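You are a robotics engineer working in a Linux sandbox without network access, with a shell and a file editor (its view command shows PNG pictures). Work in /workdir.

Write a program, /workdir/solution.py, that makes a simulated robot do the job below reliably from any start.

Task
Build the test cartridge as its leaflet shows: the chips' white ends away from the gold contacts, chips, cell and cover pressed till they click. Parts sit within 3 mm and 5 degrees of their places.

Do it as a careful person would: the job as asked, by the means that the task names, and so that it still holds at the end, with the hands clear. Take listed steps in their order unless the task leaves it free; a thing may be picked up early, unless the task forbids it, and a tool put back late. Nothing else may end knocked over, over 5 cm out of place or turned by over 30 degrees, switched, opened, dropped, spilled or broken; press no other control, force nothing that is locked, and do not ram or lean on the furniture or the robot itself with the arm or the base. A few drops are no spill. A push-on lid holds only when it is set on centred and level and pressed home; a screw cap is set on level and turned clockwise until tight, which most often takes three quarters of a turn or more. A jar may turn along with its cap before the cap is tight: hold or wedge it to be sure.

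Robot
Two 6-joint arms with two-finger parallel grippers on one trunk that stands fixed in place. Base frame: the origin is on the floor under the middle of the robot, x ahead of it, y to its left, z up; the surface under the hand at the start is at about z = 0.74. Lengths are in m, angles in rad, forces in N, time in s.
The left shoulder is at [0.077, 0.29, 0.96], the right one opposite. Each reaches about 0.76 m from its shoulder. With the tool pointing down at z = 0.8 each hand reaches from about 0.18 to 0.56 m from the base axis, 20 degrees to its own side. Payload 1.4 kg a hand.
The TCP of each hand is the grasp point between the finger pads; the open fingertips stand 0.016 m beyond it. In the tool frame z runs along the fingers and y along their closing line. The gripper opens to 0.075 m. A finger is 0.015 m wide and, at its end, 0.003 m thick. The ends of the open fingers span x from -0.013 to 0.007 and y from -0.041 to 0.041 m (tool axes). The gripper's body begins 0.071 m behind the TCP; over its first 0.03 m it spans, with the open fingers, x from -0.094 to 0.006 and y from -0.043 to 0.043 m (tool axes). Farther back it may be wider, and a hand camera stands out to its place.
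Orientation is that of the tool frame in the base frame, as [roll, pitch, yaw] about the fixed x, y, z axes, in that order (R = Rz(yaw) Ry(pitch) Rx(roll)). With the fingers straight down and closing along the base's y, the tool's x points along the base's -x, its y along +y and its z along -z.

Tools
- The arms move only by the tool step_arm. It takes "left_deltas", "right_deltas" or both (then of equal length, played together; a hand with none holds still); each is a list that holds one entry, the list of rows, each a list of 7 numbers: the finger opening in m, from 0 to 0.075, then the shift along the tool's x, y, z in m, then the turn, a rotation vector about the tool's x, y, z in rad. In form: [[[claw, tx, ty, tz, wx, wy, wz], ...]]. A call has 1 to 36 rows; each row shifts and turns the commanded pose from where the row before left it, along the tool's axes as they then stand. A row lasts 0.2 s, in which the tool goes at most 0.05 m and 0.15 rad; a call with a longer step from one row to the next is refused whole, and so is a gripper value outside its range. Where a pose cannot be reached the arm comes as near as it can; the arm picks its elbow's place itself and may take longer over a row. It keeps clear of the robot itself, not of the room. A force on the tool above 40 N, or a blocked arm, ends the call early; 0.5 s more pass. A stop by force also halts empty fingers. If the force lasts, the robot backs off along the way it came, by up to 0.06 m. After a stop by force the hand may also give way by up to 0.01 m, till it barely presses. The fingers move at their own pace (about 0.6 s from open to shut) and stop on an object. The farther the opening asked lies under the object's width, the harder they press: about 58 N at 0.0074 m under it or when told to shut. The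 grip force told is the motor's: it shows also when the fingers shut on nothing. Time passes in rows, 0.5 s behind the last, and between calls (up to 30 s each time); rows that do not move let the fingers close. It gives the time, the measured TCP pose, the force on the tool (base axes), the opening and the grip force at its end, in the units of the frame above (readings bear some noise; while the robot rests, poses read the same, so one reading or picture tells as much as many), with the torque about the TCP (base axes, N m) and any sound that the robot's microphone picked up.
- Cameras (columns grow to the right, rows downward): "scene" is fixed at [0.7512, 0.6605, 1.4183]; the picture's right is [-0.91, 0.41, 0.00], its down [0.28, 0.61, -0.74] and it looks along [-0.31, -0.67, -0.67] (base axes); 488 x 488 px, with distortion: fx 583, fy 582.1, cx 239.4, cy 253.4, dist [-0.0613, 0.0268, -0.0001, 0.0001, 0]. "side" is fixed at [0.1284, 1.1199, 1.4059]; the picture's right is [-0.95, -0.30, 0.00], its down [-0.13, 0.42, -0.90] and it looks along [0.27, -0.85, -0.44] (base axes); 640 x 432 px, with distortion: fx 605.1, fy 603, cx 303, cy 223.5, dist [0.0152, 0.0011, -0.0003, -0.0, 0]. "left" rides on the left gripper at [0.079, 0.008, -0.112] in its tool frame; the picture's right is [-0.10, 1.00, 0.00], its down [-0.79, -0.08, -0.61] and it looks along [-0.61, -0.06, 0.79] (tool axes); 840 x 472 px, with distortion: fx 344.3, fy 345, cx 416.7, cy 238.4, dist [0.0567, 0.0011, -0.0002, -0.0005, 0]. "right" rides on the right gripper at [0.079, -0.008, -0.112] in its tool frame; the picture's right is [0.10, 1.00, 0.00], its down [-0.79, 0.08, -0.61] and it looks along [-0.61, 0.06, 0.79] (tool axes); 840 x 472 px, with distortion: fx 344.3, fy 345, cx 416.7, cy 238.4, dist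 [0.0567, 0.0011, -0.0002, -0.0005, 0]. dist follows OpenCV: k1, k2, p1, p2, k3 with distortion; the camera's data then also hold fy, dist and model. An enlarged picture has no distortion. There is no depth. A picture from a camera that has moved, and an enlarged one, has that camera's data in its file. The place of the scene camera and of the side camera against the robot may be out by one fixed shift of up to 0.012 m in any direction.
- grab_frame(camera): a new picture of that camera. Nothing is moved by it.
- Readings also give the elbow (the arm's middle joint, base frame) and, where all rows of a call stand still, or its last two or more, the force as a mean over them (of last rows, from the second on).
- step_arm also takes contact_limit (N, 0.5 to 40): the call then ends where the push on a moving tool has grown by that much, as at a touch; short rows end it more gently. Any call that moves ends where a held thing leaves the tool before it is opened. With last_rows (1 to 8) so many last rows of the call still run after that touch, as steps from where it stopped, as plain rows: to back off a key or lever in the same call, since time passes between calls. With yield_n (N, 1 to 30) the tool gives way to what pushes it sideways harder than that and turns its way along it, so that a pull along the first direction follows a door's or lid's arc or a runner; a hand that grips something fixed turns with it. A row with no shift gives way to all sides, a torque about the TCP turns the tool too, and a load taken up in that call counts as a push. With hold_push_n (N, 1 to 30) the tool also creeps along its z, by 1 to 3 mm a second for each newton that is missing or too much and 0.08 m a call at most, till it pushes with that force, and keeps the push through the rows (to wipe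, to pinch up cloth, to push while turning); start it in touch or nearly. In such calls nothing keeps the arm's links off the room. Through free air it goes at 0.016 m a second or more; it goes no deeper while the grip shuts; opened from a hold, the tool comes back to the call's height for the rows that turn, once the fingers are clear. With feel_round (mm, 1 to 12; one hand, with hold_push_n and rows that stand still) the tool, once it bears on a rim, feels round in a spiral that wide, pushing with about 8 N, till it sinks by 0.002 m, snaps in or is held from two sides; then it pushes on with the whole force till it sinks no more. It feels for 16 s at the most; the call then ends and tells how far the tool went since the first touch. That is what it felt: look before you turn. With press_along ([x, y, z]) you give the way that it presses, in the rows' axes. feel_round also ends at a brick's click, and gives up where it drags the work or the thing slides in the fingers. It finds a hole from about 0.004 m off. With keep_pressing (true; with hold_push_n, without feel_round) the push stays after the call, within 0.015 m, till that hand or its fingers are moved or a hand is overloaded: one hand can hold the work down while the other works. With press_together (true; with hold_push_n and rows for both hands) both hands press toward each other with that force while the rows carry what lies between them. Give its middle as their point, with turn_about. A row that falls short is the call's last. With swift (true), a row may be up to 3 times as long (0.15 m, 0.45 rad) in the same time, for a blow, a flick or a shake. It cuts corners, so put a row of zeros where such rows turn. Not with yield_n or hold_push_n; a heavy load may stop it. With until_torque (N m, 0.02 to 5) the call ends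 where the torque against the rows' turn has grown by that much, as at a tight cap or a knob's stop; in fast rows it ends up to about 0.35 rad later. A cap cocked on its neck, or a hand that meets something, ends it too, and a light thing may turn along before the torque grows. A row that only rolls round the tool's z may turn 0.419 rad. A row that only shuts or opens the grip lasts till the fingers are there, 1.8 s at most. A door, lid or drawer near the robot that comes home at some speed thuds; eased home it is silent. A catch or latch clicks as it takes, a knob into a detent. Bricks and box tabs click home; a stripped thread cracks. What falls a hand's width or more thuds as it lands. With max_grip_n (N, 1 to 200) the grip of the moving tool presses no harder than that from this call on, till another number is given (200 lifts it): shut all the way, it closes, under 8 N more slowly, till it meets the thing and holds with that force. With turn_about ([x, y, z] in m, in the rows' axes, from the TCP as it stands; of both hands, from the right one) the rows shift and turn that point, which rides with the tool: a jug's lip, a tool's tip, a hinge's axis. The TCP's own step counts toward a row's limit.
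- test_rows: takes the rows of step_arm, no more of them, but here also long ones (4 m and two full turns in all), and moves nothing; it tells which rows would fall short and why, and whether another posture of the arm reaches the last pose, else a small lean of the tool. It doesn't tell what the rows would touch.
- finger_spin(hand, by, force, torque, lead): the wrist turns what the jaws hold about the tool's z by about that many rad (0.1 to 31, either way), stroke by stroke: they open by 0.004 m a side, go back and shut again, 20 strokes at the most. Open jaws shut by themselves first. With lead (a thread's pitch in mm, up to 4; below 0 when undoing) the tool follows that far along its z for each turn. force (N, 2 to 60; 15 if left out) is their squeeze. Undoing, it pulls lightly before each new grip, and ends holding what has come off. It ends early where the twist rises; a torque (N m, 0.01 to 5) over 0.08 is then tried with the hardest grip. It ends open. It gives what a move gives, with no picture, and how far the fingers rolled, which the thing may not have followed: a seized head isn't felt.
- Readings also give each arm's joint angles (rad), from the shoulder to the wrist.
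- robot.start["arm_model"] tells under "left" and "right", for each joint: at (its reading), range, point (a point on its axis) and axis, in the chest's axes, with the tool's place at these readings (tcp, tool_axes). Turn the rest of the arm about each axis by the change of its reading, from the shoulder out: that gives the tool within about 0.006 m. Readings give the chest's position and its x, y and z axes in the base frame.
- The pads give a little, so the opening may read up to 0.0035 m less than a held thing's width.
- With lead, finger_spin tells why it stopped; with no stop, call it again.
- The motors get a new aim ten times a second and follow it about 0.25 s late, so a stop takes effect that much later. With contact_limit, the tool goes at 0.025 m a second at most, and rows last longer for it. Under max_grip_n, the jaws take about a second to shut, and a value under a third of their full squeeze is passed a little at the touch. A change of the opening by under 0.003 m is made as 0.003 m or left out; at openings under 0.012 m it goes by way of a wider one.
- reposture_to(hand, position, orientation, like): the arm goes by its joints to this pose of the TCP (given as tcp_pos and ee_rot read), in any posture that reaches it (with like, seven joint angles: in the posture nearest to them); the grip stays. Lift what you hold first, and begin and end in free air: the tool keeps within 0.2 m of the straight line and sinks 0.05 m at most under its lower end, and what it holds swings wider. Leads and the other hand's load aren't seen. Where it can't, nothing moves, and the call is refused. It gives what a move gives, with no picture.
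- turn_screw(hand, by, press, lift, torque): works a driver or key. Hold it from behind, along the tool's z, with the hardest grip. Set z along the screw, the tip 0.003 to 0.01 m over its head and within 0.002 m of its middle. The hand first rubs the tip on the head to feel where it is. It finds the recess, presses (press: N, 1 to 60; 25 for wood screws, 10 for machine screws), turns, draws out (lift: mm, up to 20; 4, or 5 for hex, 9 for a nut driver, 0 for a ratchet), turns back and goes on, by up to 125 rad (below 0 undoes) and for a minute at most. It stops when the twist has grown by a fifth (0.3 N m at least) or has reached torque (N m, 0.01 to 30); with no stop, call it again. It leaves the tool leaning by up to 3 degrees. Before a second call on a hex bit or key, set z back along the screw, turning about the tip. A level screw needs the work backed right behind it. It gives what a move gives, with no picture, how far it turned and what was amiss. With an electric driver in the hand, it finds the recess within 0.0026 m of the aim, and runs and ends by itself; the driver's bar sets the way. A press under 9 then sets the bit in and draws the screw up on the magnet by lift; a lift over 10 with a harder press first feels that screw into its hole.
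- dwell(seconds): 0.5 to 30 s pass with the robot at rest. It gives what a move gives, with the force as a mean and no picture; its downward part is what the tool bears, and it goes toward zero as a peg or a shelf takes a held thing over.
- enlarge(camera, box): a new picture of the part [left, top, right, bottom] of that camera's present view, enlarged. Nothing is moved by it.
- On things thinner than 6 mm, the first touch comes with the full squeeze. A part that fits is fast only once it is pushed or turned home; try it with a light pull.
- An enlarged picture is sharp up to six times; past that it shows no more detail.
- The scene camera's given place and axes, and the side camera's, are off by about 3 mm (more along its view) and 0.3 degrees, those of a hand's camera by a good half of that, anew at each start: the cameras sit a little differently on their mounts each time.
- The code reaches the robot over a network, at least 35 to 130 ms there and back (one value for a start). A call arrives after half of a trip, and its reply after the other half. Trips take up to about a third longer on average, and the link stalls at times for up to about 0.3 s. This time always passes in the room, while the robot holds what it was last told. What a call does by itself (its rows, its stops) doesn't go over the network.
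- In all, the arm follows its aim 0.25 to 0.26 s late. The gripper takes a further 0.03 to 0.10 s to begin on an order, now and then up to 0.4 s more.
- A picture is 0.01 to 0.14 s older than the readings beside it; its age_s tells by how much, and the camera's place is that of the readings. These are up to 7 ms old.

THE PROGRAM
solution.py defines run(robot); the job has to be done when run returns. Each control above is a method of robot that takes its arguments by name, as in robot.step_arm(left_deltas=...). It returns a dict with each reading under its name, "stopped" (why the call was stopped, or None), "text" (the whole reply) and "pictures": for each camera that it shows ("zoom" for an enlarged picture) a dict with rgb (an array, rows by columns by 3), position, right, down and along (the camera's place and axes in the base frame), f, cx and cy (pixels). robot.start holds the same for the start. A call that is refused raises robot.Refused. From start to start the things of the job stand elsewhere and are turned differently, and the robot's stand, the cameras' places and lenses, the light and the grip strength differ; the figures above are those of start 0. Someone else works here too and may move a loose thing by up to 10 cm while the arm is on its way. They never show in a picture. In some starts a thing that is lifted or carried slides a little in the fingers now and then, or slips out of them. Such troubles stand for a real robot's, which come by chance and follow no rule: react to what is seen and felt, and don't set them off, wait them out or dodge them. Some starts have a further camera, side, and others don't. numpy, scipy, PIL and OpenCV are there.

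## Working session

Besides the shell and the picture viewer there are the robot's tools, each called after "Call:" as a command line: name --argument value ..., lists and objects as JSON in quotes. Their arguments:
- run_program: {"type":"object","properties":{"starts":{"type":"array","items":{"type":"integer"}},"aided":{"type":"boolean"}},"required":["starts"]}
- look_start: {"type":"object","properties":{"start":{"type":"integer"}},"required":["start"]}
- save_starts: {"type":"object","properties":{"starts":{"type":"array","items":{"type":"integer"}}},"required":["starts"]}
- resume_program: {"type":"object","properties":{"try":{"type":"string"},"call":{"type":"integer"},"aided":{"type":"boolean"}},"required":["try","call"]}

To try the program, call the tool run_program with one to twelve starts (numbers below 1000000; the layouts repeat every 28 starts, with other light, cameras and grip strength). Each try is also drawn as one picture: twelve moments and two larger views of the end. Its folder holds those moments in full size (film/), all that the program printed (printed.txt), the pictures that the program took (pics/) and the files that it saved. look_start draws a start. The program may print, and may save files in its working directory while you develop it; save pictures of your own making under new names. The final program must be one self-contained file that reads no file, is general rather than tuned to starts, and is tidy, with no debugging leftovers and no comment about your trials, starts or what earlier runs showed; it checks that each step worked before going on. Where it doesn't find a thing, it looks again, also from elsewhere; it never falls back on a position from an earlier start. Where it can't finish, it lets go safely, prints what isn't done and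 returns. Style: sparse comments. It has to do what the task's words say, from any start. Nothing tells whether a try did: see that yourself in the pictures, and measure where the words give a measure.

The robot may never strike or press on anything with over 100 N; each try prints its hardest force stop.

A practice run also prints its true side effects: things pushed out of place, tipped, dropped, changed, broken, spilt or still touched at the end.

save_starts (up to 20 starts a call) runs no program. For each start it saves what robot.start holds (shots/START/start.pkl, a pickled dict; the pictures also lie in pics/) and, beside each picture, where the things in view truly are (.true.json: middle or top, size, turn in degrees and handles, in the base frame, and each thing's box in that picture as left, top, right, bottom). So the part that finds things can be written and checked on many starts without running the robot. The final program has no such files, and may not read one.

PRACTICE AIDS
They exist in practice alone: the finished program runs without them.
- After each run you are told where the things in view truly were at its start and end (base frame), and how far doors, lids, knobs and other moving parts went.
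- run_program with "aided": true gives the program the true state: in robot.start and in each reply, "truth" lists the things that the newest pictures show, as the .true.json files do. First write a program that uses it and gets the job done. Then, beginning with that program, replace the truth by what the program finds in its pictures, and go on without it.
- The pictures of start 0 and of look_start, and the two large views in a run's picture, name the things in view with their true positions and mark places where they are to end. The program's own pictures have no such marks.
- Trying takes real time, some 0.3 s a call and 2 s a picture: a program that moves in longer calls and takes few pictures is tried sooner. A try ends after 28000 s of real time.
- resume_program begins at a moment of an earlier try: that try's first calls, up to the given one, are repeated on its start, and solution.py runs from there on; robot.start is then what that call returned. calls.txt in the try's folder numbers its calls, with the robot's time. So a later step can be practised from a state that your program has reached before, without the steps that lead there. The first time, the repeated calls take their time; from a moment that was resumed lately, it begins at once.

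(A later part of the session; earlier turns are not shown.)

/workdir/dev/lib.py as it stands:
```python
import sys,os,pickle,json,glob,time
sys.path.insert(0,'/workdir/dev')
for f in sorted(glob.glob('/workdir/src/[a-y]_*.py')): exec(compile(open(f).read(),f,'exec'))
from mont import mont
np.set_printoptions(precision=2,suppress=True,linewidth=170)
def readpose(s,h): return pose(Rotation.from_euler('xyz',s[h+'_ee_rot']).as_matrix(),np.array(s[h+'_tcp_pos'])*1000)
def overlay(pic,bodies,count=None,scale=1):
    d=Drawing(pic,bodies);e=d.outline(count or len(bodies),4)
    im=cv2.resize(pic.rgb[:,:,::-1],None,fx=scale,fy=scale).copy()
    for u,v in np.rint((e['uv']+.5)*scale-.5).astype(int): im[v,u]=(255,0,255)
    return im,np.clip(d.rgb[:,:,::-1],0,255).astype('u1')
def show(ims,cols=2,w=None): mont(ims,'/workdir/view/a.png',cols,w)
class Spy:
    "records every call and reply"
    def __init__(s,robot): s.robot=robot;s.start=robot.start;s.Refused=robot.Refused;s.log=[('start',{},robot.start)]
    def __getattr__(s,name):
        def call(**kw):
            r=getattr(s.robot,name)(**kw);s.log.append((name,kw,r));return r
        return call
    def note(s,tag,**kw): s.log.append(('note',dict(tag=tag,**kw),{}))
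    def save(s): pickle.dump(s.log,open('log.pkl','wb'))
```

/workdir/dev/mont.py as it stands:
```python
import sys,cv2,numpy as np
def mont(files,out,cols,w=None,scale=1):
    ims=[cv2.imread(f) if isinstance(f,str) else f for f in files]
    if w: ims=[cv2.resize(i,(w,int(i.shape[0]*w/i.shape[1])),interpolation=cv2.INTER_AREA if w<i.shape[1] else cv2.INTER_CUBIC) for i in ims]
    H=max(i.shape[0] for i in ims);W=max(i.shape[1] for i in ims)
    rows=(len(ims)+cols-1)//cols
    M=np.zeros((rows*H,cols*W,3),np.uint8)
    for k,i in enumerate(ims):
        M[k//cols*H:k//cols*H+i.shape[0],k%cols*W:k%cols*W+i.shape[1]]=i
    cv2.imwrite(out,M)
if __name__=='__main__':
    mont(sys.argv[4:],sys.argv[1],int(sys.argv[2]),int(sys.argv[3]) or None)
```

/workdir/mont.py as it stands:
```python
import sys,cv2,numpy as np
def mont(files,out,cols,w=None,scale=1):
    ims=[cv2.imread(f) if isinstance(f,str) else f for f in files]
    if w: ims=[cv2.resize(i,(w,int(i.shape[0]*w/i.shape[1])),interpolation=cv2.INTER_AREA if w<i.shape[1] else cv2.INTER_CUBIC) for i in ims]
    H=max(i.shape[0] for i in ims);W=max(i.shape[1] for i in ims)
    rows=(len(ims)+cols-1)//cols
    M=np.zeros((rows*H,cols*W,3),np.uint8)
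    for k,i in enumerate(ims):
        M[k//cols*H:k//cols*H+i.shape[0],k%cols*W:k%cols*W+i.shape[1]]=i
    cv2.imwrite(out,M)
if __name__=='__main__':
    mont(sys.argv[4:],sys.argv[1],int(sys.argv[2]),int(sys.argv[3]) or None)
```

```bash
cd /workdir && cat dev/dbg.py dev/off.py && grep -n "CELL\|cell" src/c_parts.py && sed -n '/\[22[0-9]\]/,/\[246\]/p' runs/023_start1/log.txt | cut -c1-220 | head -70
```

```text
# ======== development tail: tracing
import time as _time, pickle as _pickle, traceback as _tb
np.set_printoptions(precision=1, suppress=True, linewidth=200)
_S = dict(calls=0, k=0, t0=_time.time(), depth=0, b=None)
_print = print
def _p(*a): _print(f"[{_S['calls']:3d}]" + '  ' * _S['depth'], *a, file=open('log.txt', 'a'))
def print(*a): _p(*a); _print(f"[{_S['calls']}]", *a)
def _overlay(pic, bodies):
    d = Drawing(pic, bodies); e = d.outline(len(bodies), 4); im = pic.rgb[:, :, ::-1].copy()
    for u, v in np.rint(e['uv']).astype(int): im[v, u] = (255, 0, 255)
    return im
def _snap(pic, tag, extra=()):
    sc = _S['b'].scene; im = _overlay(pic, sc.bodies() + list(extra))
    cv2.putText(im, f"{_S['calls']} {tag}", (5, 22), 0, .7, (255, 0, 255), 2)
    _S['k'] += 1; cv2.imwrite(f"o{_S['calls']:03d}_{_S['k'] % 10}.jpg", im)
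def _dump(tag, **kw):
    _pickle.dump({k: (dict(v.__dict__, rgb=cv2.imencode('.jpg', v.rgb[:, :, ::-1], [1, 95])[1]) if isinstance(v, Picture) else v) for k, v in kw.items()}, open(f"d{_S['calls']:03d}_{tag}.pkl", 'wb'))
def _state():
    sc = _S['b'].scene
    return dict(kit=sc.kit, fastened=[k.name for k in sc.fastened], parts=[(p.kind.name, p.T, p.built, p.arm and p.arm.hand) for p in sc.parts], arms={h: (a.T, a.width()) for h, a in sc.arms.items()})
def _wrap(cls, name):
    def deco(f):
        old = getattr(cls, name)
        setattr(cls, name, lambda self, *a, **k: f(old, self, *a, **k))
    return deco
def _desc(T): return f"{T[:3,3]} yaw {heading(T) if T[2,2]>0 else np.arctan2(-T[0,1],T[1,1])/DEG:.0f} tilt {tilt(T):.0f}"
@_wrap(Link, 'call')
def _(old, self, control, **kw):
    t = _time.time(); r = old(self, control, **kw); _S['calls'] += 1; _S[control] = _S.get(control, 0) + _time.time() - t
    for l in r['text'].split('\n'):
        if l.startswith('heard'): _p('***', l)
    if control == 'dwell': _p('DWELL')
    if r.get('stopped'): _p('STOP', r['stopped'][:90])
    return r
@_wrap(Builder, '__init__')
def _(old, self, robot): _S['b'] = self; old(self, robot)
@_wrap(Arm, 'calibrate')
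def _(old, self):
    m = self.mount; old(self); _p('mount', self.hand, self.mount[:3, 3] - m[:3, 3])
@_wrap(Scene, 'find_kit')
def _(old, self, pic):
    old(self, pic); _p('kit', None if self.kit is None else _desc(self.kit) + ' %.1f' % heading(self.kit))
_fit = fit_pose
def fit_pose(*a, **k):
    _S['fit'] = _fit(*a, **k); return _S['fit']
@_wrap(Scene, 'look')
def _(old, self, arm, focus=None, on_board=False):
    T = arm.T; pic = old(self, arm, focus, on_board); f = _S['fit']; d = gap(T, arm.T); _S['look'] = f; _S['pic'] = _S['wide'] = pic
    if focus is None and (not f.sure(.6) or norm(d[:3]) > 5) or f.points > 25 and not f.sure(.5) or norm(d[:3]) > 4 and focus is not None:
        _p('look', arm.hand, 'wide' if focus is None else 'zoom', d, '%.2f' % f.score, f.points); _snap(pic, 'look')
    return pic
@_wrap(Scene, 'fit')
def _(old, self, *a):
    _S['pfit'] = old(self, *a); return _S['pfit']
@_wrap(Scene, 'find')
def _(old, self, part, pic, spread, turning):
    T = part.T; st = _state(); ok = old(self, part, pic, spread, turning); f = _S['pfit']; _S['pic'] = pic
    if not f.sure(.62) or norm(gap(T, f.T)[:3]) > 4 or norm(gap(T, f.T)[3:]) > 6:
        _p('find', part.kind.name, ok, gap(T, f.T), '%.2f' % f.score, f.points); _snap(pic, 'find', [(part.kind.shape, part.T)])
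    _dump('find', pic=pic, state=st, name=part.kind.name, T=T, spread=spread, turning=turning, result=(f.T, f.score, f.points))
    return ok
@_wrap(Scene, 'read_chip')
def _(old, self, part, pic, spread, turning):
    T, k = part.T, part.kind; _dump('read', pic=pic, state=_state(), name=k.name, T=T, spread=spread, turning=turning); ok = old(self, part, pic, spread, turning)
    if not ok or k is not part.kind or norm(gap(T, part.T)) > 5: _p('read', ok, k.name, '->', part.kind.name, gap(T, part.T)); _snap(pic, 'read')
    return ok
@_wrap(Scene, 'identify')
def _(old, self, pic, kinds, spot):
    t = _time.time(); st = _state(); ok = old(self, pic, kinds, spot)
    _p('identify', kinds[0].name, spot, ok, '(%.1fs)' % (_time.time() - t)); _snap(pic, 'identify')
    _dump('ident', pic=pic, state=st, kinds=[k.name for k in kinds], spot=spot)
    return ok
@_wrap(Scene, 'add')
def _(old, self, part): old(self, part); _p('FOUND', part.kind.name, _desc(part.T))
@_wrap(Scene, 'search')
def _(old, self, arm, kinds, patience):
    _p('search', arm.hand, _desc(arm.T)); old(self, arm, kinds, patience); _S['pic'] = _S['wide']; _snap(_S['pic'], 'searched')
    _dump('wide', pic=_S['pic'], state=_state())
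@_wrap(Builder, 'home')
def _(old, self, arm, now, target, marks, back, tolerance, observe):
    log = []
    def obs():
        observe(); log.append(gap(target(), now()))
    try: return old(self, arm, now, target, marks, back, tolerance, obs)
    finally:
        _p('home', len(log), ' '.join(str(g[:3]) for g in log[:-1]), log[-1] if log else '', 'look %.2f' % _S['look'].score); _snap(_S['pic'], 'home')
@_wrap(Builder, 'misfit')
def _(old, self, part):
    m = old(self, part)
    if m[0] < 8 and m != _S.get('m'): _p('misfit', np.array(m), gap(self.scene.seat(part.kind), part.T)); _snap(_S['pic'], 'misfit')
    _S['m'] = m
    return m
@_wrap(Builder, 'close_on')
def _(old, self, arm, part, G, width, back):
    _p('close', arm.hand, 'w', width, _desc(part.T @ G))
    try: old(self, arm, part, G, width, back)
    finally: _p('gripped %.1f' % arm.width(), gap(part.T @ G, arm.T)); _snap(_S['pic'], 'gripped')
@_wrap(Builder, 'bear_down')
def _(old, self, arm, part, force):
    log, push = [], arm.push
    def p(*a, **k):
        r = push(*a, **k); log.append(str(np.array(arm.reading('wrist_force')).round())); return r
    arm.push = p; f0 = np.array(arm.reading('wrist_force')).round(); T0 = arm.T
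    try: old(self, arm, part, force); ok = part.clicked
    finally: del arm.push
    _p('bear', ok, f0, *log, 'grip %.0f' % arm.reading('grip_force'), _desc(T0))
_KINDS = {k.name: k for k in sum(STEPS, []) + [UNREAD_CHIP]}
def _save():
    b = _S['b']; sc = b.scene
    if not _S.get('start'): _S['start'] = 1; _pickle.dump(b.link.robot.start if not _S.get('resumed') else _S['resumed'], open('start.pkl', 'wb'))
    _pickle.dump(dict(kit=sc.kit, fastened=[k.name for k in sc.fastened], parked=[a.hand for a in b.parked], readings={k: v for k, v in b.link.readings.items() if k != 'pictures'},
        parts=[(p.kind.name, p.lying, p.built, p.arm and p.arm.hand, p.held) for p in sc.parts],
        arms={h: dict(T=a.T, aim=a.aim, claw=a.claw, mount=a.mount, drift=a.drift, err=dict(a.error.__dict__)) for h, a in sc.arms.items()}), open(f"s{_S['calls']:03d}.pkl", 'wb'))
def _restore(robot, folder, call):
    class R:
        start = _pickle.load(open(f'/workdir/runs/{folder}/start.pkl', 'rb'))
        def __getattr__(s, n): return getattr(robot, n)
    _S['resumed'] = R.start; b = Builder(R()); st = _pickle.load(open(f'/workdir/runs/{folder}/s{call:03d}.pkl', 'rb')); sc = b.scene
    b.link.readings.update(st['readings']); sc.kit = st['kit']; sc.fastened = [_KINDS[n] for n in st.get('fastened', [])]; b.parked = {b.arms[h] for h in st['parked']}; _S['calls'] = call
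    for h, d in st['arms'].items():
        a = b.arms[h]; a.error.__dict__.update(d.pop('err')); a.__dict__.update(d); a.drift = np.r_[a.drift, 0, 0, 0][:6]
    for name, T, built, h, held in st['parts']:
        p = Part(_KINDS[name], T); p.built, p.arm, p.held = built, h and b.arms[h], held
        (sc.fastened.append(p.kind) if built and p.kind.presses else sc.parts.append(p))
    return b
def _trace(name):
    @_wrap(Builder, name)
    def _(old, self, *a, **k):
        _save(); part = a[0] if a and isinstance(a[0], Part) else None
        _p(name.upper(), *([part.kind.name, _desc(part.T)] if part else []), 't=%.0f real=%.0f' % (self.link.readings['time_s'], _time.time() - _S['t0'])); _S['depth'] += 1
        try: return old(self, *a, **k)
        finally:
            _S['depth'] -= 1
for _n in ('inspect', 'pick', 'lay_down', 'hand_over', 'insert', 'press', 'recover', 'set_aside'): _trace(_n)
_DUMP = False
_run = run
def run(robot):
    try: _run(robot)
    finally: _p('real %.0f' % (_time.time() - _S['t0']), {k: round(_S.get(k, 0)) for k in ('step_arm', 'enlarge', 'grab_frame')}, 'cpu %.0f' % _time.process_time())
"offline: a Builder restored from a saved state"
from lib import *
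exec(open('/workdir/dev/dbg.py').read().split('_DUMP = False')[0].split('@_wrap(Link')[0])
src=open('/workdir/dev/dbg.py').read()
exec(src[src.index('_KINDS ='):src.index('def _trace')])
def desc(G):
    lean=np.arcsin(np.clip(G[2,0],-1,1))/DEG
    return 'yaw%4d lean%4d'%(np.arctan2(-G[0,1],G[1,1])/DEG,-lean)
def restore(folder,call): return _restore(None,folder,call)
np.set_printoptions(precision=2,suppress=True,linewidth=170)
def load(path):
    d=pickle.load(open(path,'rb'));p=Picture.__new__(Picture);p.__dict__.update(d['pic']);d['pic']=p
    if p.rgb.ndim<3: p.rgb=cv2.imdecode(p.rgb,1)[:,:,::-1].copy()
    return d
def scene_of(d):
    st=d['state'];S=Scene.__new__(Scene);S.kit=st['kit'];S.fastened=[_KINDS[n] for n in st.get('fastened',[])];S.doubtful=[];S.parts=[];S.arms={}
    for h,(T,w) in st['arms'].items():
        a=Arm.__new__(Arm);a.hand=h;a.T=T;a.width=lambda w=w:w;S.arms[h]=a
    for n,T,b,h in st['parts']:
        p=Part(_KINDS[n],T);p.built=b;p.put(T,h and S.arms[h]);S.parts.append(p)
    part=min([p for p in S.parts if p.kind.name==d['name']] or [Part(_KINDS[d['name']],d['T'])],key=lambda p:norm(gap(p.T,d['T']))) if 'name' in d else None
    return S,part
def others_of(st,but=None):
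    B=[(KIT,st['kit'])]+[(_KINDS[n].shape,T) for n,T,b,h in st['parts'] if n!=but]
    for T,w in st['arms'].values(): B+=finger_bodies(T,w)+[(PALM,T)]
    return B
def refit(d,shape=None,T=None,spread=2,turning=4):
    k=_KINDS[d['name']];m=shift(*k.middle);T=d['T'] if T is None else T
    f=fit_pose([d['pic']],[(shape or k.shape,inv(m))],T@m,variance(spread,spread,turning,turning),others_of(d['state'],d['name']),[r for r in (12,6,3) if r<=2.5*spread]+[1.5,.8,.5]);f.T=f.T@inv(m);return f
95:def cell_shape():
258:CELL = Kind("coin cell", cell_shape(), [(-12.3, 12.3, -12.3, 12.3, 0, 5)],
264:STEPS = [[SHELL], [BOARD], BIG_CHIPS, [LOGIC_CHIP], [CELL], [COVER]]
[222]   home 3 [-2.2  1.1  0.6] [0.8 0.3 1.4] [-0.  -0.3 -0.1  0.1 -0.1 -0.1] look 0.60
[224]   misfit [0.3 4.2 0.3] [ 0.3  0.2  4.2 -0.2 -0.2 -0.1]
[227]   *** heard: snap
[228]   bear True [4. 2. 6.] [ 6.  3. 10.] [ 2.  2. 11.] grip 41 [521.5  -7.  786.2] yaw 90 tilt 156
[231] misfit [ 0.3 -0.   0.2] [ 0.3 -0.  -0.  -0.1  0.2 -0. ]
[231] PICK coin cell [ 485.7 -178.5  762.2] yaw 0 tilt 1 t=292 real=572
[234]   close right w 24.6 [ 485.9 -184.   780. ] yaw 90 tilt 153
[236]   find coin cell True [-0.  -4.3  1.7 -1.8 -0.3 -0.1] 0.78 126
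[238]   home 2 [-0.2  3.6 -1.2] [ 0.3  0.3 -0.6  0.3 -0.1 -0.2] look 0.83
[244]   gripped 31.0 [ 0.1 -2.   2.3 -0.6 -0.1 -0.3]
[244] Trouble: the fingers missed the coin cell
[244] RECOVER t=304 real=589
[246] PICK coin cell [ 485.5 -182.6  762.7] yaw -0 tilt 1 t=310 real=594
```

```bash
cd /workdir && cat src/c_parts.py
```

```text
# ---------------------------------------------------------------- the kit and its parts
# A part's origin is the middle of its underside. Built in, its x points away from the contacts.

BLACK, WHITE, GREY, TIN = (28, 22, 20), (240, 235, 225), (150, 145, 140), Shape.METAL
MAT, WOOD, PINK, GREEN = (85, 130, 165), (215, 160, 85), (225, 120, 130), (25, 135, 55)
GOLD, CREAM, SLATE = (235, 180, 50), (225, 215, 195), (105, 100, 100)
LABELS = {"program chip": (215, 30, 15), "picture chip": (235, 190, 25),
          "memory chip": (20, 80, 200)}
SIDES = (-1, 1)
QUADRANTS = list(itertools.product(SIDES, SIDES))
TABLE, LEAFLET_FOOT = -11, 125  # in the kit's frame: a height, and a distance behind its middle
FOAMS = [(-44.8, 124.8 + 54.9 * k, 18.7, 11.1) for k in range(3)] + [(-45, -125, 13.7, 7.3)]
SOCKETS = [(45 - 23 * k, 19, 10.27, 7.62, 14) for k in range(3)] + [(-19.5, 13.9, 6.42, 3.81, 10)]


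def kit_shape():
    s = Shape()
    s.patch(-900, 900, -1500, 1500, TABLE - 30, (200, 195, 185), 0.001)
    s.box(-100, 100, -280, 280, TABLE + 0.5, -1.3, (190, 145, 75), 0.3)
    s.box(-99.7, 99.7, -279.7, 279.7, -1.3, 0, MAT, 1)
    s.patch(-96.6, -85.4, -48.2, 48.2, 0.1, WHITE)
    for x, y, length, width in FOAMS:
        s.box(x - length, x + length, y - width, y + width, 0, 12.1, PINK, 0.7)
        for row in np.array(SIDES) * (width - 3.48):
            s.patch(x + 1.4 - length, x - 1.4 + length, y + row - 0.8, y + row + 0.8, 12.12, (50, 10, 12))
    s.loft(ring(-45, -195, 9.6, 0, 16), ring(-45, -195, 9.6, 10, 16), PINK)
    for a, b in QUADRANTS:
        s.box(a * 29.4 - 15, a * 36.4 - 15, b * 48.3, b * 62.35, 0, 2.44, WOOD, 0.7)
        s.box(a * 15.4 - 15, a * 36.4 - 15, b * 62.35, b * 69.4, 0, 2.44, WOOD, 0.7)
    for b in SIDES:
        s.box(28, 68, 185 + b * 25, 185 + b * 35, 0, 12, WOOD, 0.1)
    return s.done()


def shell_shape():
    s = Shape()
    s.box(-29, 29, -62, 62, 0, 2.76, GREY)
    rim = [rect(-x, x, -y, y, z) for x, y, z in (
        (26.4, 59.4, 2.76), (26.4, 59.4, 4.8), (25.7, 58.75, 7.15), (24.6, 57.6, 7.15),
        (24.6, 57.6, 2.76))]
    for low, high, weight in zip(rim, rim[1:], (0.3, 0.3, 0.5, 0.3)):
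        s.walls(low, high, GREY, weight)
    for x, y in ((4, 33), (4, -10), (10, -42), (-19, 52), (-19, -52)):
        s.loft(ring(x, y, 4.2, 2.76), ring(x, y, 4.2, 7), GREY)
    for y in (-52, 52):
        s.walls(ring(-19, y, 2.23, 7), ring(-19, y, 2.23, 10.2), GREY)
        s.loft(ring(-19, y, 2.23, 10.2), ring(-19, y, 1.4, 13.2), GREY)
    return s.done()


def board_shape():
    s, floor, top = Shape(), 1.67, 7.33
    s.box(-25, 25, -58, 58, 0, floor, GREEN, 0.7)
    for y in (-52, 52):
        s.face(ring(-19, y, 2.55, floor + 0.02, 16), (20, 45, 60), 0.5)
    for y in range(-42, 43, 3):
        s.patch(-24.9, -18, y - 1.08, y + 1.08, floor + 0.03, GOLD, 0.3)
    for y, length, width, row, pins in SOCKETS:
        m = length - 0.77
        s.walls(*(rect(4 - length, 4 + length, y - width, y + width, z) for z in (floor, top)), SLATE)
        s.patch(4 - m, 4 + m, y - row + 1.33, y + row - 1.33, top, SLATE, 0.5)
        for d in SIDES:
            c = y + d * row
            s.patch(4 + d * m, 4 + d * length, y - width, y + width, top, SLATE, 0.5)
            s.patch(4 - m, 4 + m, c + d * 1.33, y + d * width, top, SLATE, 0.5)
            neck, foot = (rect(4.84 - m, 3.16 + m, c - 0.49, c + 0.49, z)
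                          for z in (top - 0.84, floor + 0.05))
            s.walls(rect(4 - m, 4 + m, c - 1.33, c + 1.33, top), neck, (85, 80, 80), 0.3)
            s.walls(neck, foot, BLACK)
            s.face(foot, BLACK)
            for x in 4 + (np.arange(pins) - (pins - 1) / 2) * 2.54:
                s.patch(x - 0.67, x + 0.67, c + d * 1.48, c + d * 2.32, top + 0.03, (215, 205, 190))
    s.loft(ring(6, -42, 13.6, floor, 20), ring(6, -42, 13.6, 4.1, 20), CREAM)
    s.face(ring(6, -42, 4, 4.12, 20), GOLD)
    for angle in (55, 125, -55, -125):
        tab = [apply(shift(6, -42) @ turn(z=angle), rect(r, 15.05, -3.05, 3.05, z))
               for r, z in ((12.46, floor), (12.46, 6.14), (13.47, 7.69))]
        s.walls(tab[0], tab[1], CREAM, 0.3)
        s.loft(tab[1], tab[2], CREAM, 0.3)
    return s.done()


def chip_shape(label, length, width, row, pins):
    s = Shape()
    s.box(-length, length, -width, width, 5.6, 9.6, BLACK, 0.8)
    s.patch(length - 6.75, length - 0.6, 0.35 - width, width - 0.35, 9.98, WHITE)
    if label:
        s.patch(-17.45, 10.24, -6.82, 6.82, 9.98, label)
    for x, d in itertools.product((np.arange(pins) - (pins - 1) / 2) * 2.54, SIDES):
        s.box(x - 0.75, x + 0.75, d * (row - 0.6), d * (row + 0.3), 5.17, 7.73, TIN, 0.4)
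        s.box(x - 0.33, x + 0.33, d * (row - 0.29), d * (row + 0.29), 0, 5.17, TIN, 0.15)
    return s.done()


def cell_shape():
    s = Shape()
    rings = [ring(0, 0, r, z, 32) for r, z in ((11.85, 0), (12.28, 0.45), (12.28, 4.2), (11.85, 4.65))]
    s.walls(rings[1], rings[2], TIN, 0.3)
    s.walls(rings[0], rings[1], TIN, 0.001)
    s.walls(rings[2], rings[3], (205, 200, 190), 0.001)
    s.face(rings[3], (205, 200, 190))
    s.face(rings[0][::-1], (205, 200, 190))
    s.patch(-4.55, 4.55, -0.84, 0.84, 5.03, (55, 48, 45))
    s.patch(-0.84, 0.84, -4.55, 4.55, 5.04, (55, 48, 45))
    return s.done()


def cover_shape():
    s = Shape()
    s.box(-29, 29, -62, 62, 10, 19.1, GREY, 0.7)
    s.box(27, 29, -62, 62, 0, 10, GREY, 0.3)
    for d in SIDES:
        s.box(-29, 27, d * 60, d * 62, 0, 10, GREY, 0.3)
        s.box(-29, -27, d * 48, d * 60, 0, 10, GREY, 0.3)
    s.patch(-16.9, -7, -48, 48, 19.66, BLACK)
    bars = [(20, 30, 200), (220, 25, 20), (220, 25, 200), (25, 200, 35), (25, 205, 205),
            (230, 220, 25), WHITE]
    for y, colour in zip(np.arange(7) * 96 / 7 - 48, bars):
        s.patch(-7, 23, y, y + 96 / 7, 19.66, colour)
    return s.done()


KIT = kit_shape()
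KIT_BOXES = [(-900, 900, -1500, 1500, -200, TABLE), (-100, 100, -280, 280, -50, 0),
             (-54.6, -35.4, -204.6, -185.4, -50, 10), (28, 68, 150, 160, -50, 12),
             (28, 68, 210, 220, -50, 12), (-51.4, 21.4, 48.3, 69.4, -50, 2.44),
             (-51.4, 21.4, -69.4, -48.3, -50, 2.44),
             *[(x - a, x + a, y - b, y + b, -50, 12.1) for x, y, a, b in FOAMS]]


# ---------------------------------------------------------------- the gripper

FINGER = np.array([(-94, 6.5, 32, -66), (-32.1, 6.5, 12.5, -25), (-26.6, 6, 7.66, -12.4),
                   (-5.9, 6.15, 2.75, 14.55)])  # sections: x from, x to, thickness, z
TIP = 15.5
EYE = np.array([79.0, 0, -112])


def finger_shape(d, weight):
    s = Shape()
    sections = [rect(x0, x1, 0, d * thick, z) for x0, x1, thick, z in FINGER]
    s.walls(sections[0], sections[1], BLACK, 0)
    s.walls(sections[1], sections[2], BLACK, weight)
    s.loft(sections[2], sections[3], BLACK, weight)
    return s.done()


def palm_shape():
    s = Shape()
    s.box(-94, 8, -70, 70, -101, -62, BLACK, 0)
    return s.done()


def finger_points():
    points = []
    for z in (TIP, 14, 12, 9.5, 6.5, 3, -1, -6, -12, -19, -27, -38, -52, -66):
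        x0, x1, thick = (np.interp(z, FINGER[:, 3], FINGER[:, k]) for k in range(3))
        points += itertools.product(np.linspace(x0, x1, 7), (0, thick), [z])
    return np.array(points)


PALM = palm_shape()
FINGERS = {(d, weight): finger_shape(d, weight) for d in SIDES for weight in (0, 1)}
HAND_POINTS = np.vstack([finger_points(), finger_points() * [1, -1, 1],
                         lattice((-94, 8, -45, 45, -101, -66), 35),
                         lattice((62, 96, -22, 22, -128, -96), 22),
                         lattice((-80, 10, -45, 45, -210, -130), 45)])
HAND_SPREAD = np.zeros_like(HAND_POINTS)
HAND_SPREAD[:2 * len(finger_points()), 1] = np.repeat([0.5, -0.5], len(finger_points()))


def finger_bodies(T, width, weight=0):
    return [(FINGERS[d, weight], T @ shift(y=d * width / 2)) for d in SIDES]


def hand_points(tools, widths):
    """Points all over the gripper, for one tool pose and opening or for stacks of them."""
    P = HAND_POINTS + np.multiply.outer(widths, HAND_SPREAD)
    return P @ np.swapaxes(tools[..., :3, :3], -1, -2) + tools[..., None, :3, 3]


def pad_pose(lean, band):
    """The leaning tool whose lowest band of pad is centred over the origin and just reaches it."""
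    x, z = np.meshgrid(np.arange(-27, 6.3, 0.25), np.arange(TIP, -12, -0.25))
    on_pad = x >= np.interp(z, FINGER[:, 3], FINGER[:, 0])
    T = tool_pose((0, 0, 0), 0, lean)
    P = apply(T, np.c_[x[on_pad], 0 * x[on_pad], z[on_pad]])
    low = P[:, 2].min()
    return shift(-P[P[:, 2] < low + band, 0].mean(), 0, -low) @ T


PADS, TIPS = ([pad_pose(lean, band) for lean in range(-35, 46, 5)] for band in (3.5, 0.3))


# ---------------------------------------------------------------- kinds of parts

UPRIGHT, UPSIDE_DOWN = [(0, 0)], [(180, 0)]
LEANING = [(25, 0), (-25, 0), (0, 20), (0, -20), (100, 0), (-100, 0)]
LEANING_OVER = [(155, 0), (180, 20), (115, 0), (90, 0)]


class Kind:
    """A sort of part.

    boxes: the room it takes. jaws: where it can be pinched, each (middle, yaw of the faces,
    width, cost). seat: its place, in the part that it goes on. hover: the height over that place
    at which it is clear. proud: how high it stays until it is pressed. presses: how the fingers
    may stand on it for that, each (yaw, opening). rests: the rolls and pitches that it may lie
    in, likely ones first. homes: its places in the kit.
    """

    DEPTHS = ((4.4, 0), (1.7, 0.4), (0.8, 1), (0, 2))

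    def __init__(self, name, shape, boxes, jaws, on, seat, hover, proud=0.0, presses=(),
                 rests=(UPRIGHT, UPSIDE_DOWN), homes=()):
        self.name, self.shape, self.boxes, self.on, self.seat = name, shape, boxes, on, seat
        self.hover, self.proud, self.presses = hover, proud, presses
        self.rests, self.homes = rests, homes
        low, high = np.min(boxes, 0)[::2], np.max(boxes, 0)[1::2]
        self.bounds = np.c_[low, high].ravel()
        self.corners = lattice(self.bounds, 1000)
        self.feet = self.corners[self.corners[:, 2] == 0]
        self.middle, self.radius, self.top = (low + high) / 2, norm(high - low) / 2, high[2]
        grips = [(shift(*middle) @ turn(z=yaw) @ turn(y=side) @ turn(z=flip) @ shift(z=-depth) @ pad,
                  width, cost + shallow)
                 for middle, yaw, width, cost in jaws for side in (0, 90, 180, 270)
                 for flip in (0, 180) for depth, shallow in self.DEPTHS for pad in PADS]
        self.grips, self.widths, self.costs = map(np.array, zip(*grips))


def big_chip(name, label, y, rests):
    jaws = [((0, 0, 7.6), 90, 36.5, 0), ((0, 0, 7.6), 0, 15.8, 0),
            ((8, 0, 7.6), 0, 15.8, 1), ((-8, 0, 7.6), 0, 15.8, 1)]
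    return Kind(name, chip_shape(label, 18.25, 7.14, 7.62, 14), [(-18.25, 18.25, -7.9, 7.9, 0, 10)],
                jaws, BOARD, shift(4, y, 1.9), 7.5, 3.4, [(90, 22)], rests)


SHELL = Kind("bottom shell", shell_shape(),
             [(-29, 29, -62, 62, 0, 2.76), (-26.4, 26.4, 57.6, 59.4, 0, 7.15),
              (-26.4, 26.4, -59.4, -57.6, 0, 7.15), (24.6, 26.4, -59.4, 59.4, 0, 7.15),
              (-26.4, -24.6, -59.4, 59.4, 0, 7.15), (-21.3, -16.7, 49.7, 54.3, 0, 13.2),
              (-21.3, -16.7, -54.3, -49.7, 0, 13.2)],
             [((0, 0, 2.4), 90, 58, 0)], None, shift(-15, 0, 0), 6, homes=[shift(-15, 0, 0)])
BOARD = Kind("board", board_shape(),
             [(-25, 25, -58, 58, 0, 1.67), (-15, 23, -11.3, 55.3, 0, 7.33),
              (-9.9, 17.9, -25.9, -13.1, 0, 7.33), (-7.6, 19.6, -55.6, -28.4, 0, 4.1),
              (-5.1, 17.1, -33.5, -27.9, 0, 7.69), (-5.1, 17.1, -56.1, -50.5, 0, 7.69)],
             [((4, -1, 5.6), 90, 38, 0), ((0, 0, 0.8), 90, 50, 4)], SHELL, shift(z=7), 9.5,
             homes=[shift(48, 185, 12)])
BIG_CHIPS = [big_chip(name, label, socket[0], (UPRIGHT, LEANING))
             for (name, label), socket in zip(LABELS.items(), SOCKETS)]
UNREAD_CHIP = big_chip("big chip", None, SOCKETS[1][0], (UPSIDE_DOWN, LEANING_OVER))
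LOGIC_CHIP = Kind("logic chip", chip_shape(None, 13.19, 3.34, 3.81, 10),
                  [(-13.2, 13.2, -4.1, 4.1, 0, 10)],
                  [((0, 0, 7.6), 0, 8.2, 0), ((0, 0, 7.6), 90, 26.4, 0)], BOARD, shift(4, -19.5, 1.9),
                  7.5, 3.4, [(90, 14)], (UPRIGHT + UPSIDE_DOWN, LEANING + LEANING_OVER),
                  [shift(-45, -125, 6.8)])
CELL = Kind("coin cell", cell_shape(), [(-12.3, 12.3, -12.3, 12.3, 0, 5)],
            [((0, 0, 3.2), yaw, 24.6, 0) for yaw in (0, 45, 90, 135)], BOARD, shift(6, -42, 4.1),
            6, 1.2, [(yaw, 12) for yaw in range(0, 180, 30)], homes=[shift(-45, -195, 10)])
COVER = Kind("cover", cover_shape(), [(-29, 29, -62, 62, 0, 19.6)],
             [((0, y, 12.4), 90, 58, abs(y) / 25) for y in (0, -25, 25)], SHELL, shift(z=2.76), 8, 1.5,
             [(0, 50), (90, 30)])
STEPS = [[SHELL], [BOARD], BIG_CHIPS, [LOGIC_CHIP], [CELL], [COVER]]
```

```bash
cd /workdir && ls runs/023_start1 | grep -E "^[od]2[34]" | tr '\n' ' '; rm -f view/a.png; python mont.py view/a.png 3 520 runs/023_start1/o23[4-9]_*.jpg runs/023_start1/o24[0-4]_*.jpg; grep -n "gripped\|close " runs/023_start{1,0,3}/log.txt | tail -42 | cut -c1-150
```

```text
d231_find.pkl d234_find.pkl d236_find.pkl d238_find.pkl d240_find.pkl d242_find.pkl d249_find.pkl o231_6.jpg o236_7.jpg o238_8.jpg o244_9.jpg runs/023_start0/log.txt:65:[148]   close right w 15.8 [364.5 -69.9 868.4] yaw 79 tilt 105
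runs/023_start0/log.txt:67:[157]   gripped 13.5 [ 0.4 -0.7  0.4  0.4  0.  -0.2]
runs/023_start0/log.txt:70:[174]   close left w 15.8 [355.7 -44.8 761.9] yaw -75 tilt 159
runs/023_start0/log.txt:72:[181]   gripped 13.3 [ 1.  -0.3 -0.2 -0.1 -0.1  0. ]
runs/023_start0/log.txt:80:[209]   close right w 26.4 [ 490.3 -106.8  780.3] yaw 90 tilt 155
runs/023_start0/log.txt:82:[216]   gripped 25.5 [ 0.2  0.4 -0.2 -0.2  0.1  0. ]
runs/023_start0/log.txt:90:[241]   close right w 24.6 [ 490.5 -175.9  778.8] yaw 90 tilt 159
runs/023_start0/log.txt:92:[249]   gripped 30.9 [-0.1 -1.4  0.2 -0.2  0.2 -0.1]
runs/023_start0/log.txt:97:[254]   close right w 24.6 [ 490.  -171.1  779.3] yaw 72 tilt 160
runs/023_start0/log.txt:100:[262]   gripped 30.9 [ 0.8  0.8  0.6  0.4 -0.4 -0.2]
runs/023_start0/log.txt:105:[267]   close right w 24.6 [ 489.2 -171.3  779.4] yaw 72 tilt 158
runs/023_start0/log.txt:108:[275]   gripped 30.9 [-2.3  0.4  0.2  0.3  0.7 -0.1]
runs/023_start0/log.txt:113:[280]   close right w 24.6 [ 491.1 -171.1  779.2] yaw 72 tilt 158
runs/023_start0/log.txt:116:[292]   gripped 30.9 [ 2.8 -1.6  1.3 -0.8 -0.6 -0.1]
runs/023_start0/log.txt:121:[297]   close right w 24.6 [ 491.9 -170.1  779.4] yaw 79 tilt 158
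runs/023_start0/log.txt:124:[305]   gripped 30.9 [ 0.8 -0.9  1.8 -0.4 -0.1  0. ]
runs/023_start3/log.txt:23:[ 20]   close left w 38 [586.7 264.2 777.6] yaw -90 tilt 160
runs/023_start3/log.txt:25:[ 31]   gripped 44.2 [ 3.6 -0.2  2.9 -0.3 -0.7 -0.2]
runs/023_start3/log.txt:31:[ 36]   close left w 38 [588.  263.6 783.4] yaw -90 tilt 160
runs/023_start3/log.txt:33:[ 45]   gripped 37.1 [ 0.5  0.3 -0.1 -0.1 -0.   0.2]
runs/023_start3/log.txt:39:[ 62]   close left w 15.8 [449.7 216.6 772.6] yaw 4 tilt 169
runs/023_start3/log.txt:41:[ 72]   gripped 13.3 [-0.1  0.5 -0.2 -0.3 -0.2  0.1]
runs/023_start3/log.txt:49:[ 93]   close left w 36.5 [413.7  22.3 756.5] yaw -28 tilt 175
runs/023_start3/log.txt:51:[100]   gripped 35.5 [ 1.7 -1.6 -0.3 -0.  -0.1 -0.1]
runs/023_start3/log.txt:55:[108]   close right w 15.8 [371.3 -65.7 862.2] yaw -84 tilt 111
runs/023_start3/log.txt:57:[115]   gripped 14.8 [ 0.2  0.8 -1.6 -0.3 -0.1 -0.1]
runs/023_start3/log.txt:60:[132]   close left w 36.5 [363.1 -57.7 762.1] yaw -45 tilt 169
runs/023_start3/log.txt:62:[144]   gripped 35.5 [-1.   1.8  0.3  0.1  0.3  0. ]
runs/023_start3/log.txt:70:[165]   close left w 15.8 [543.1 381.7 754.2] yaw 55 tilt 174
runs/023_start3/log.txt:72:[172]   gripped 15.1 [-0.3  0.5 -0.2  0.4 -0.3  0.2]
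runs/023_start3/log.txt:75:[180]   close right w 36.5 [372.5 -66.5 857.8] yaw 86 tilt 106
runs/023_start3/log.txt:77:[187]   gripped 35.9 [ 1.1 -0.4 -1.4 -0.2 -0.2  0.2]
runs/023_start3/log.txt:80:[204]   close left w 36.5 [359.3 -59.7 762.8] yaw -75 tilt 165
runs/023_start3/log.txt:82:[211]   gripped 35.5 [ 0.8 -1.   0.1  0.  -0.1  0.1]
runs/023_start3/log.txt:90:[232]   close left w 26.4 [495.9 -44.4 781.4] yaw -89 tilt 155
runs/023_start3/log.txt:92:[239]   gripped 27.2 [-0.7 -0.3 -1.6  0.  -0.3  0. ]
runs/023_start3/log.txt:109:[275]   close right w 24.6 [ 493.3 -117.1  782.4] yaw 0 tilt 175
runs/023_start3/log.txt:111:[283]   gripped 30.9 [ 0.8  0.3 -0.5  0.3 -0.1  0.2]
runs/023_start3/log.txt:123:[297]   close right w 24.6 [ 493.1 -116.5  783.7] yaw 1 tilt 175
runs/023_start3/log.txt:125:[305]   gripped 30.9 [-0.8 -0.  -1.2  0.1  0.4 -0.4]
runs/023_start3/log.txt:137:[319]   close right w 24.6 [ 493.6 -117.4  782.9] yaw -1 tilt 175
runs/023_start3/log.txt:139:[325]   gripped 30.9 [-0.7  1.  -0.2  0.7  0.2 -0.3]
```

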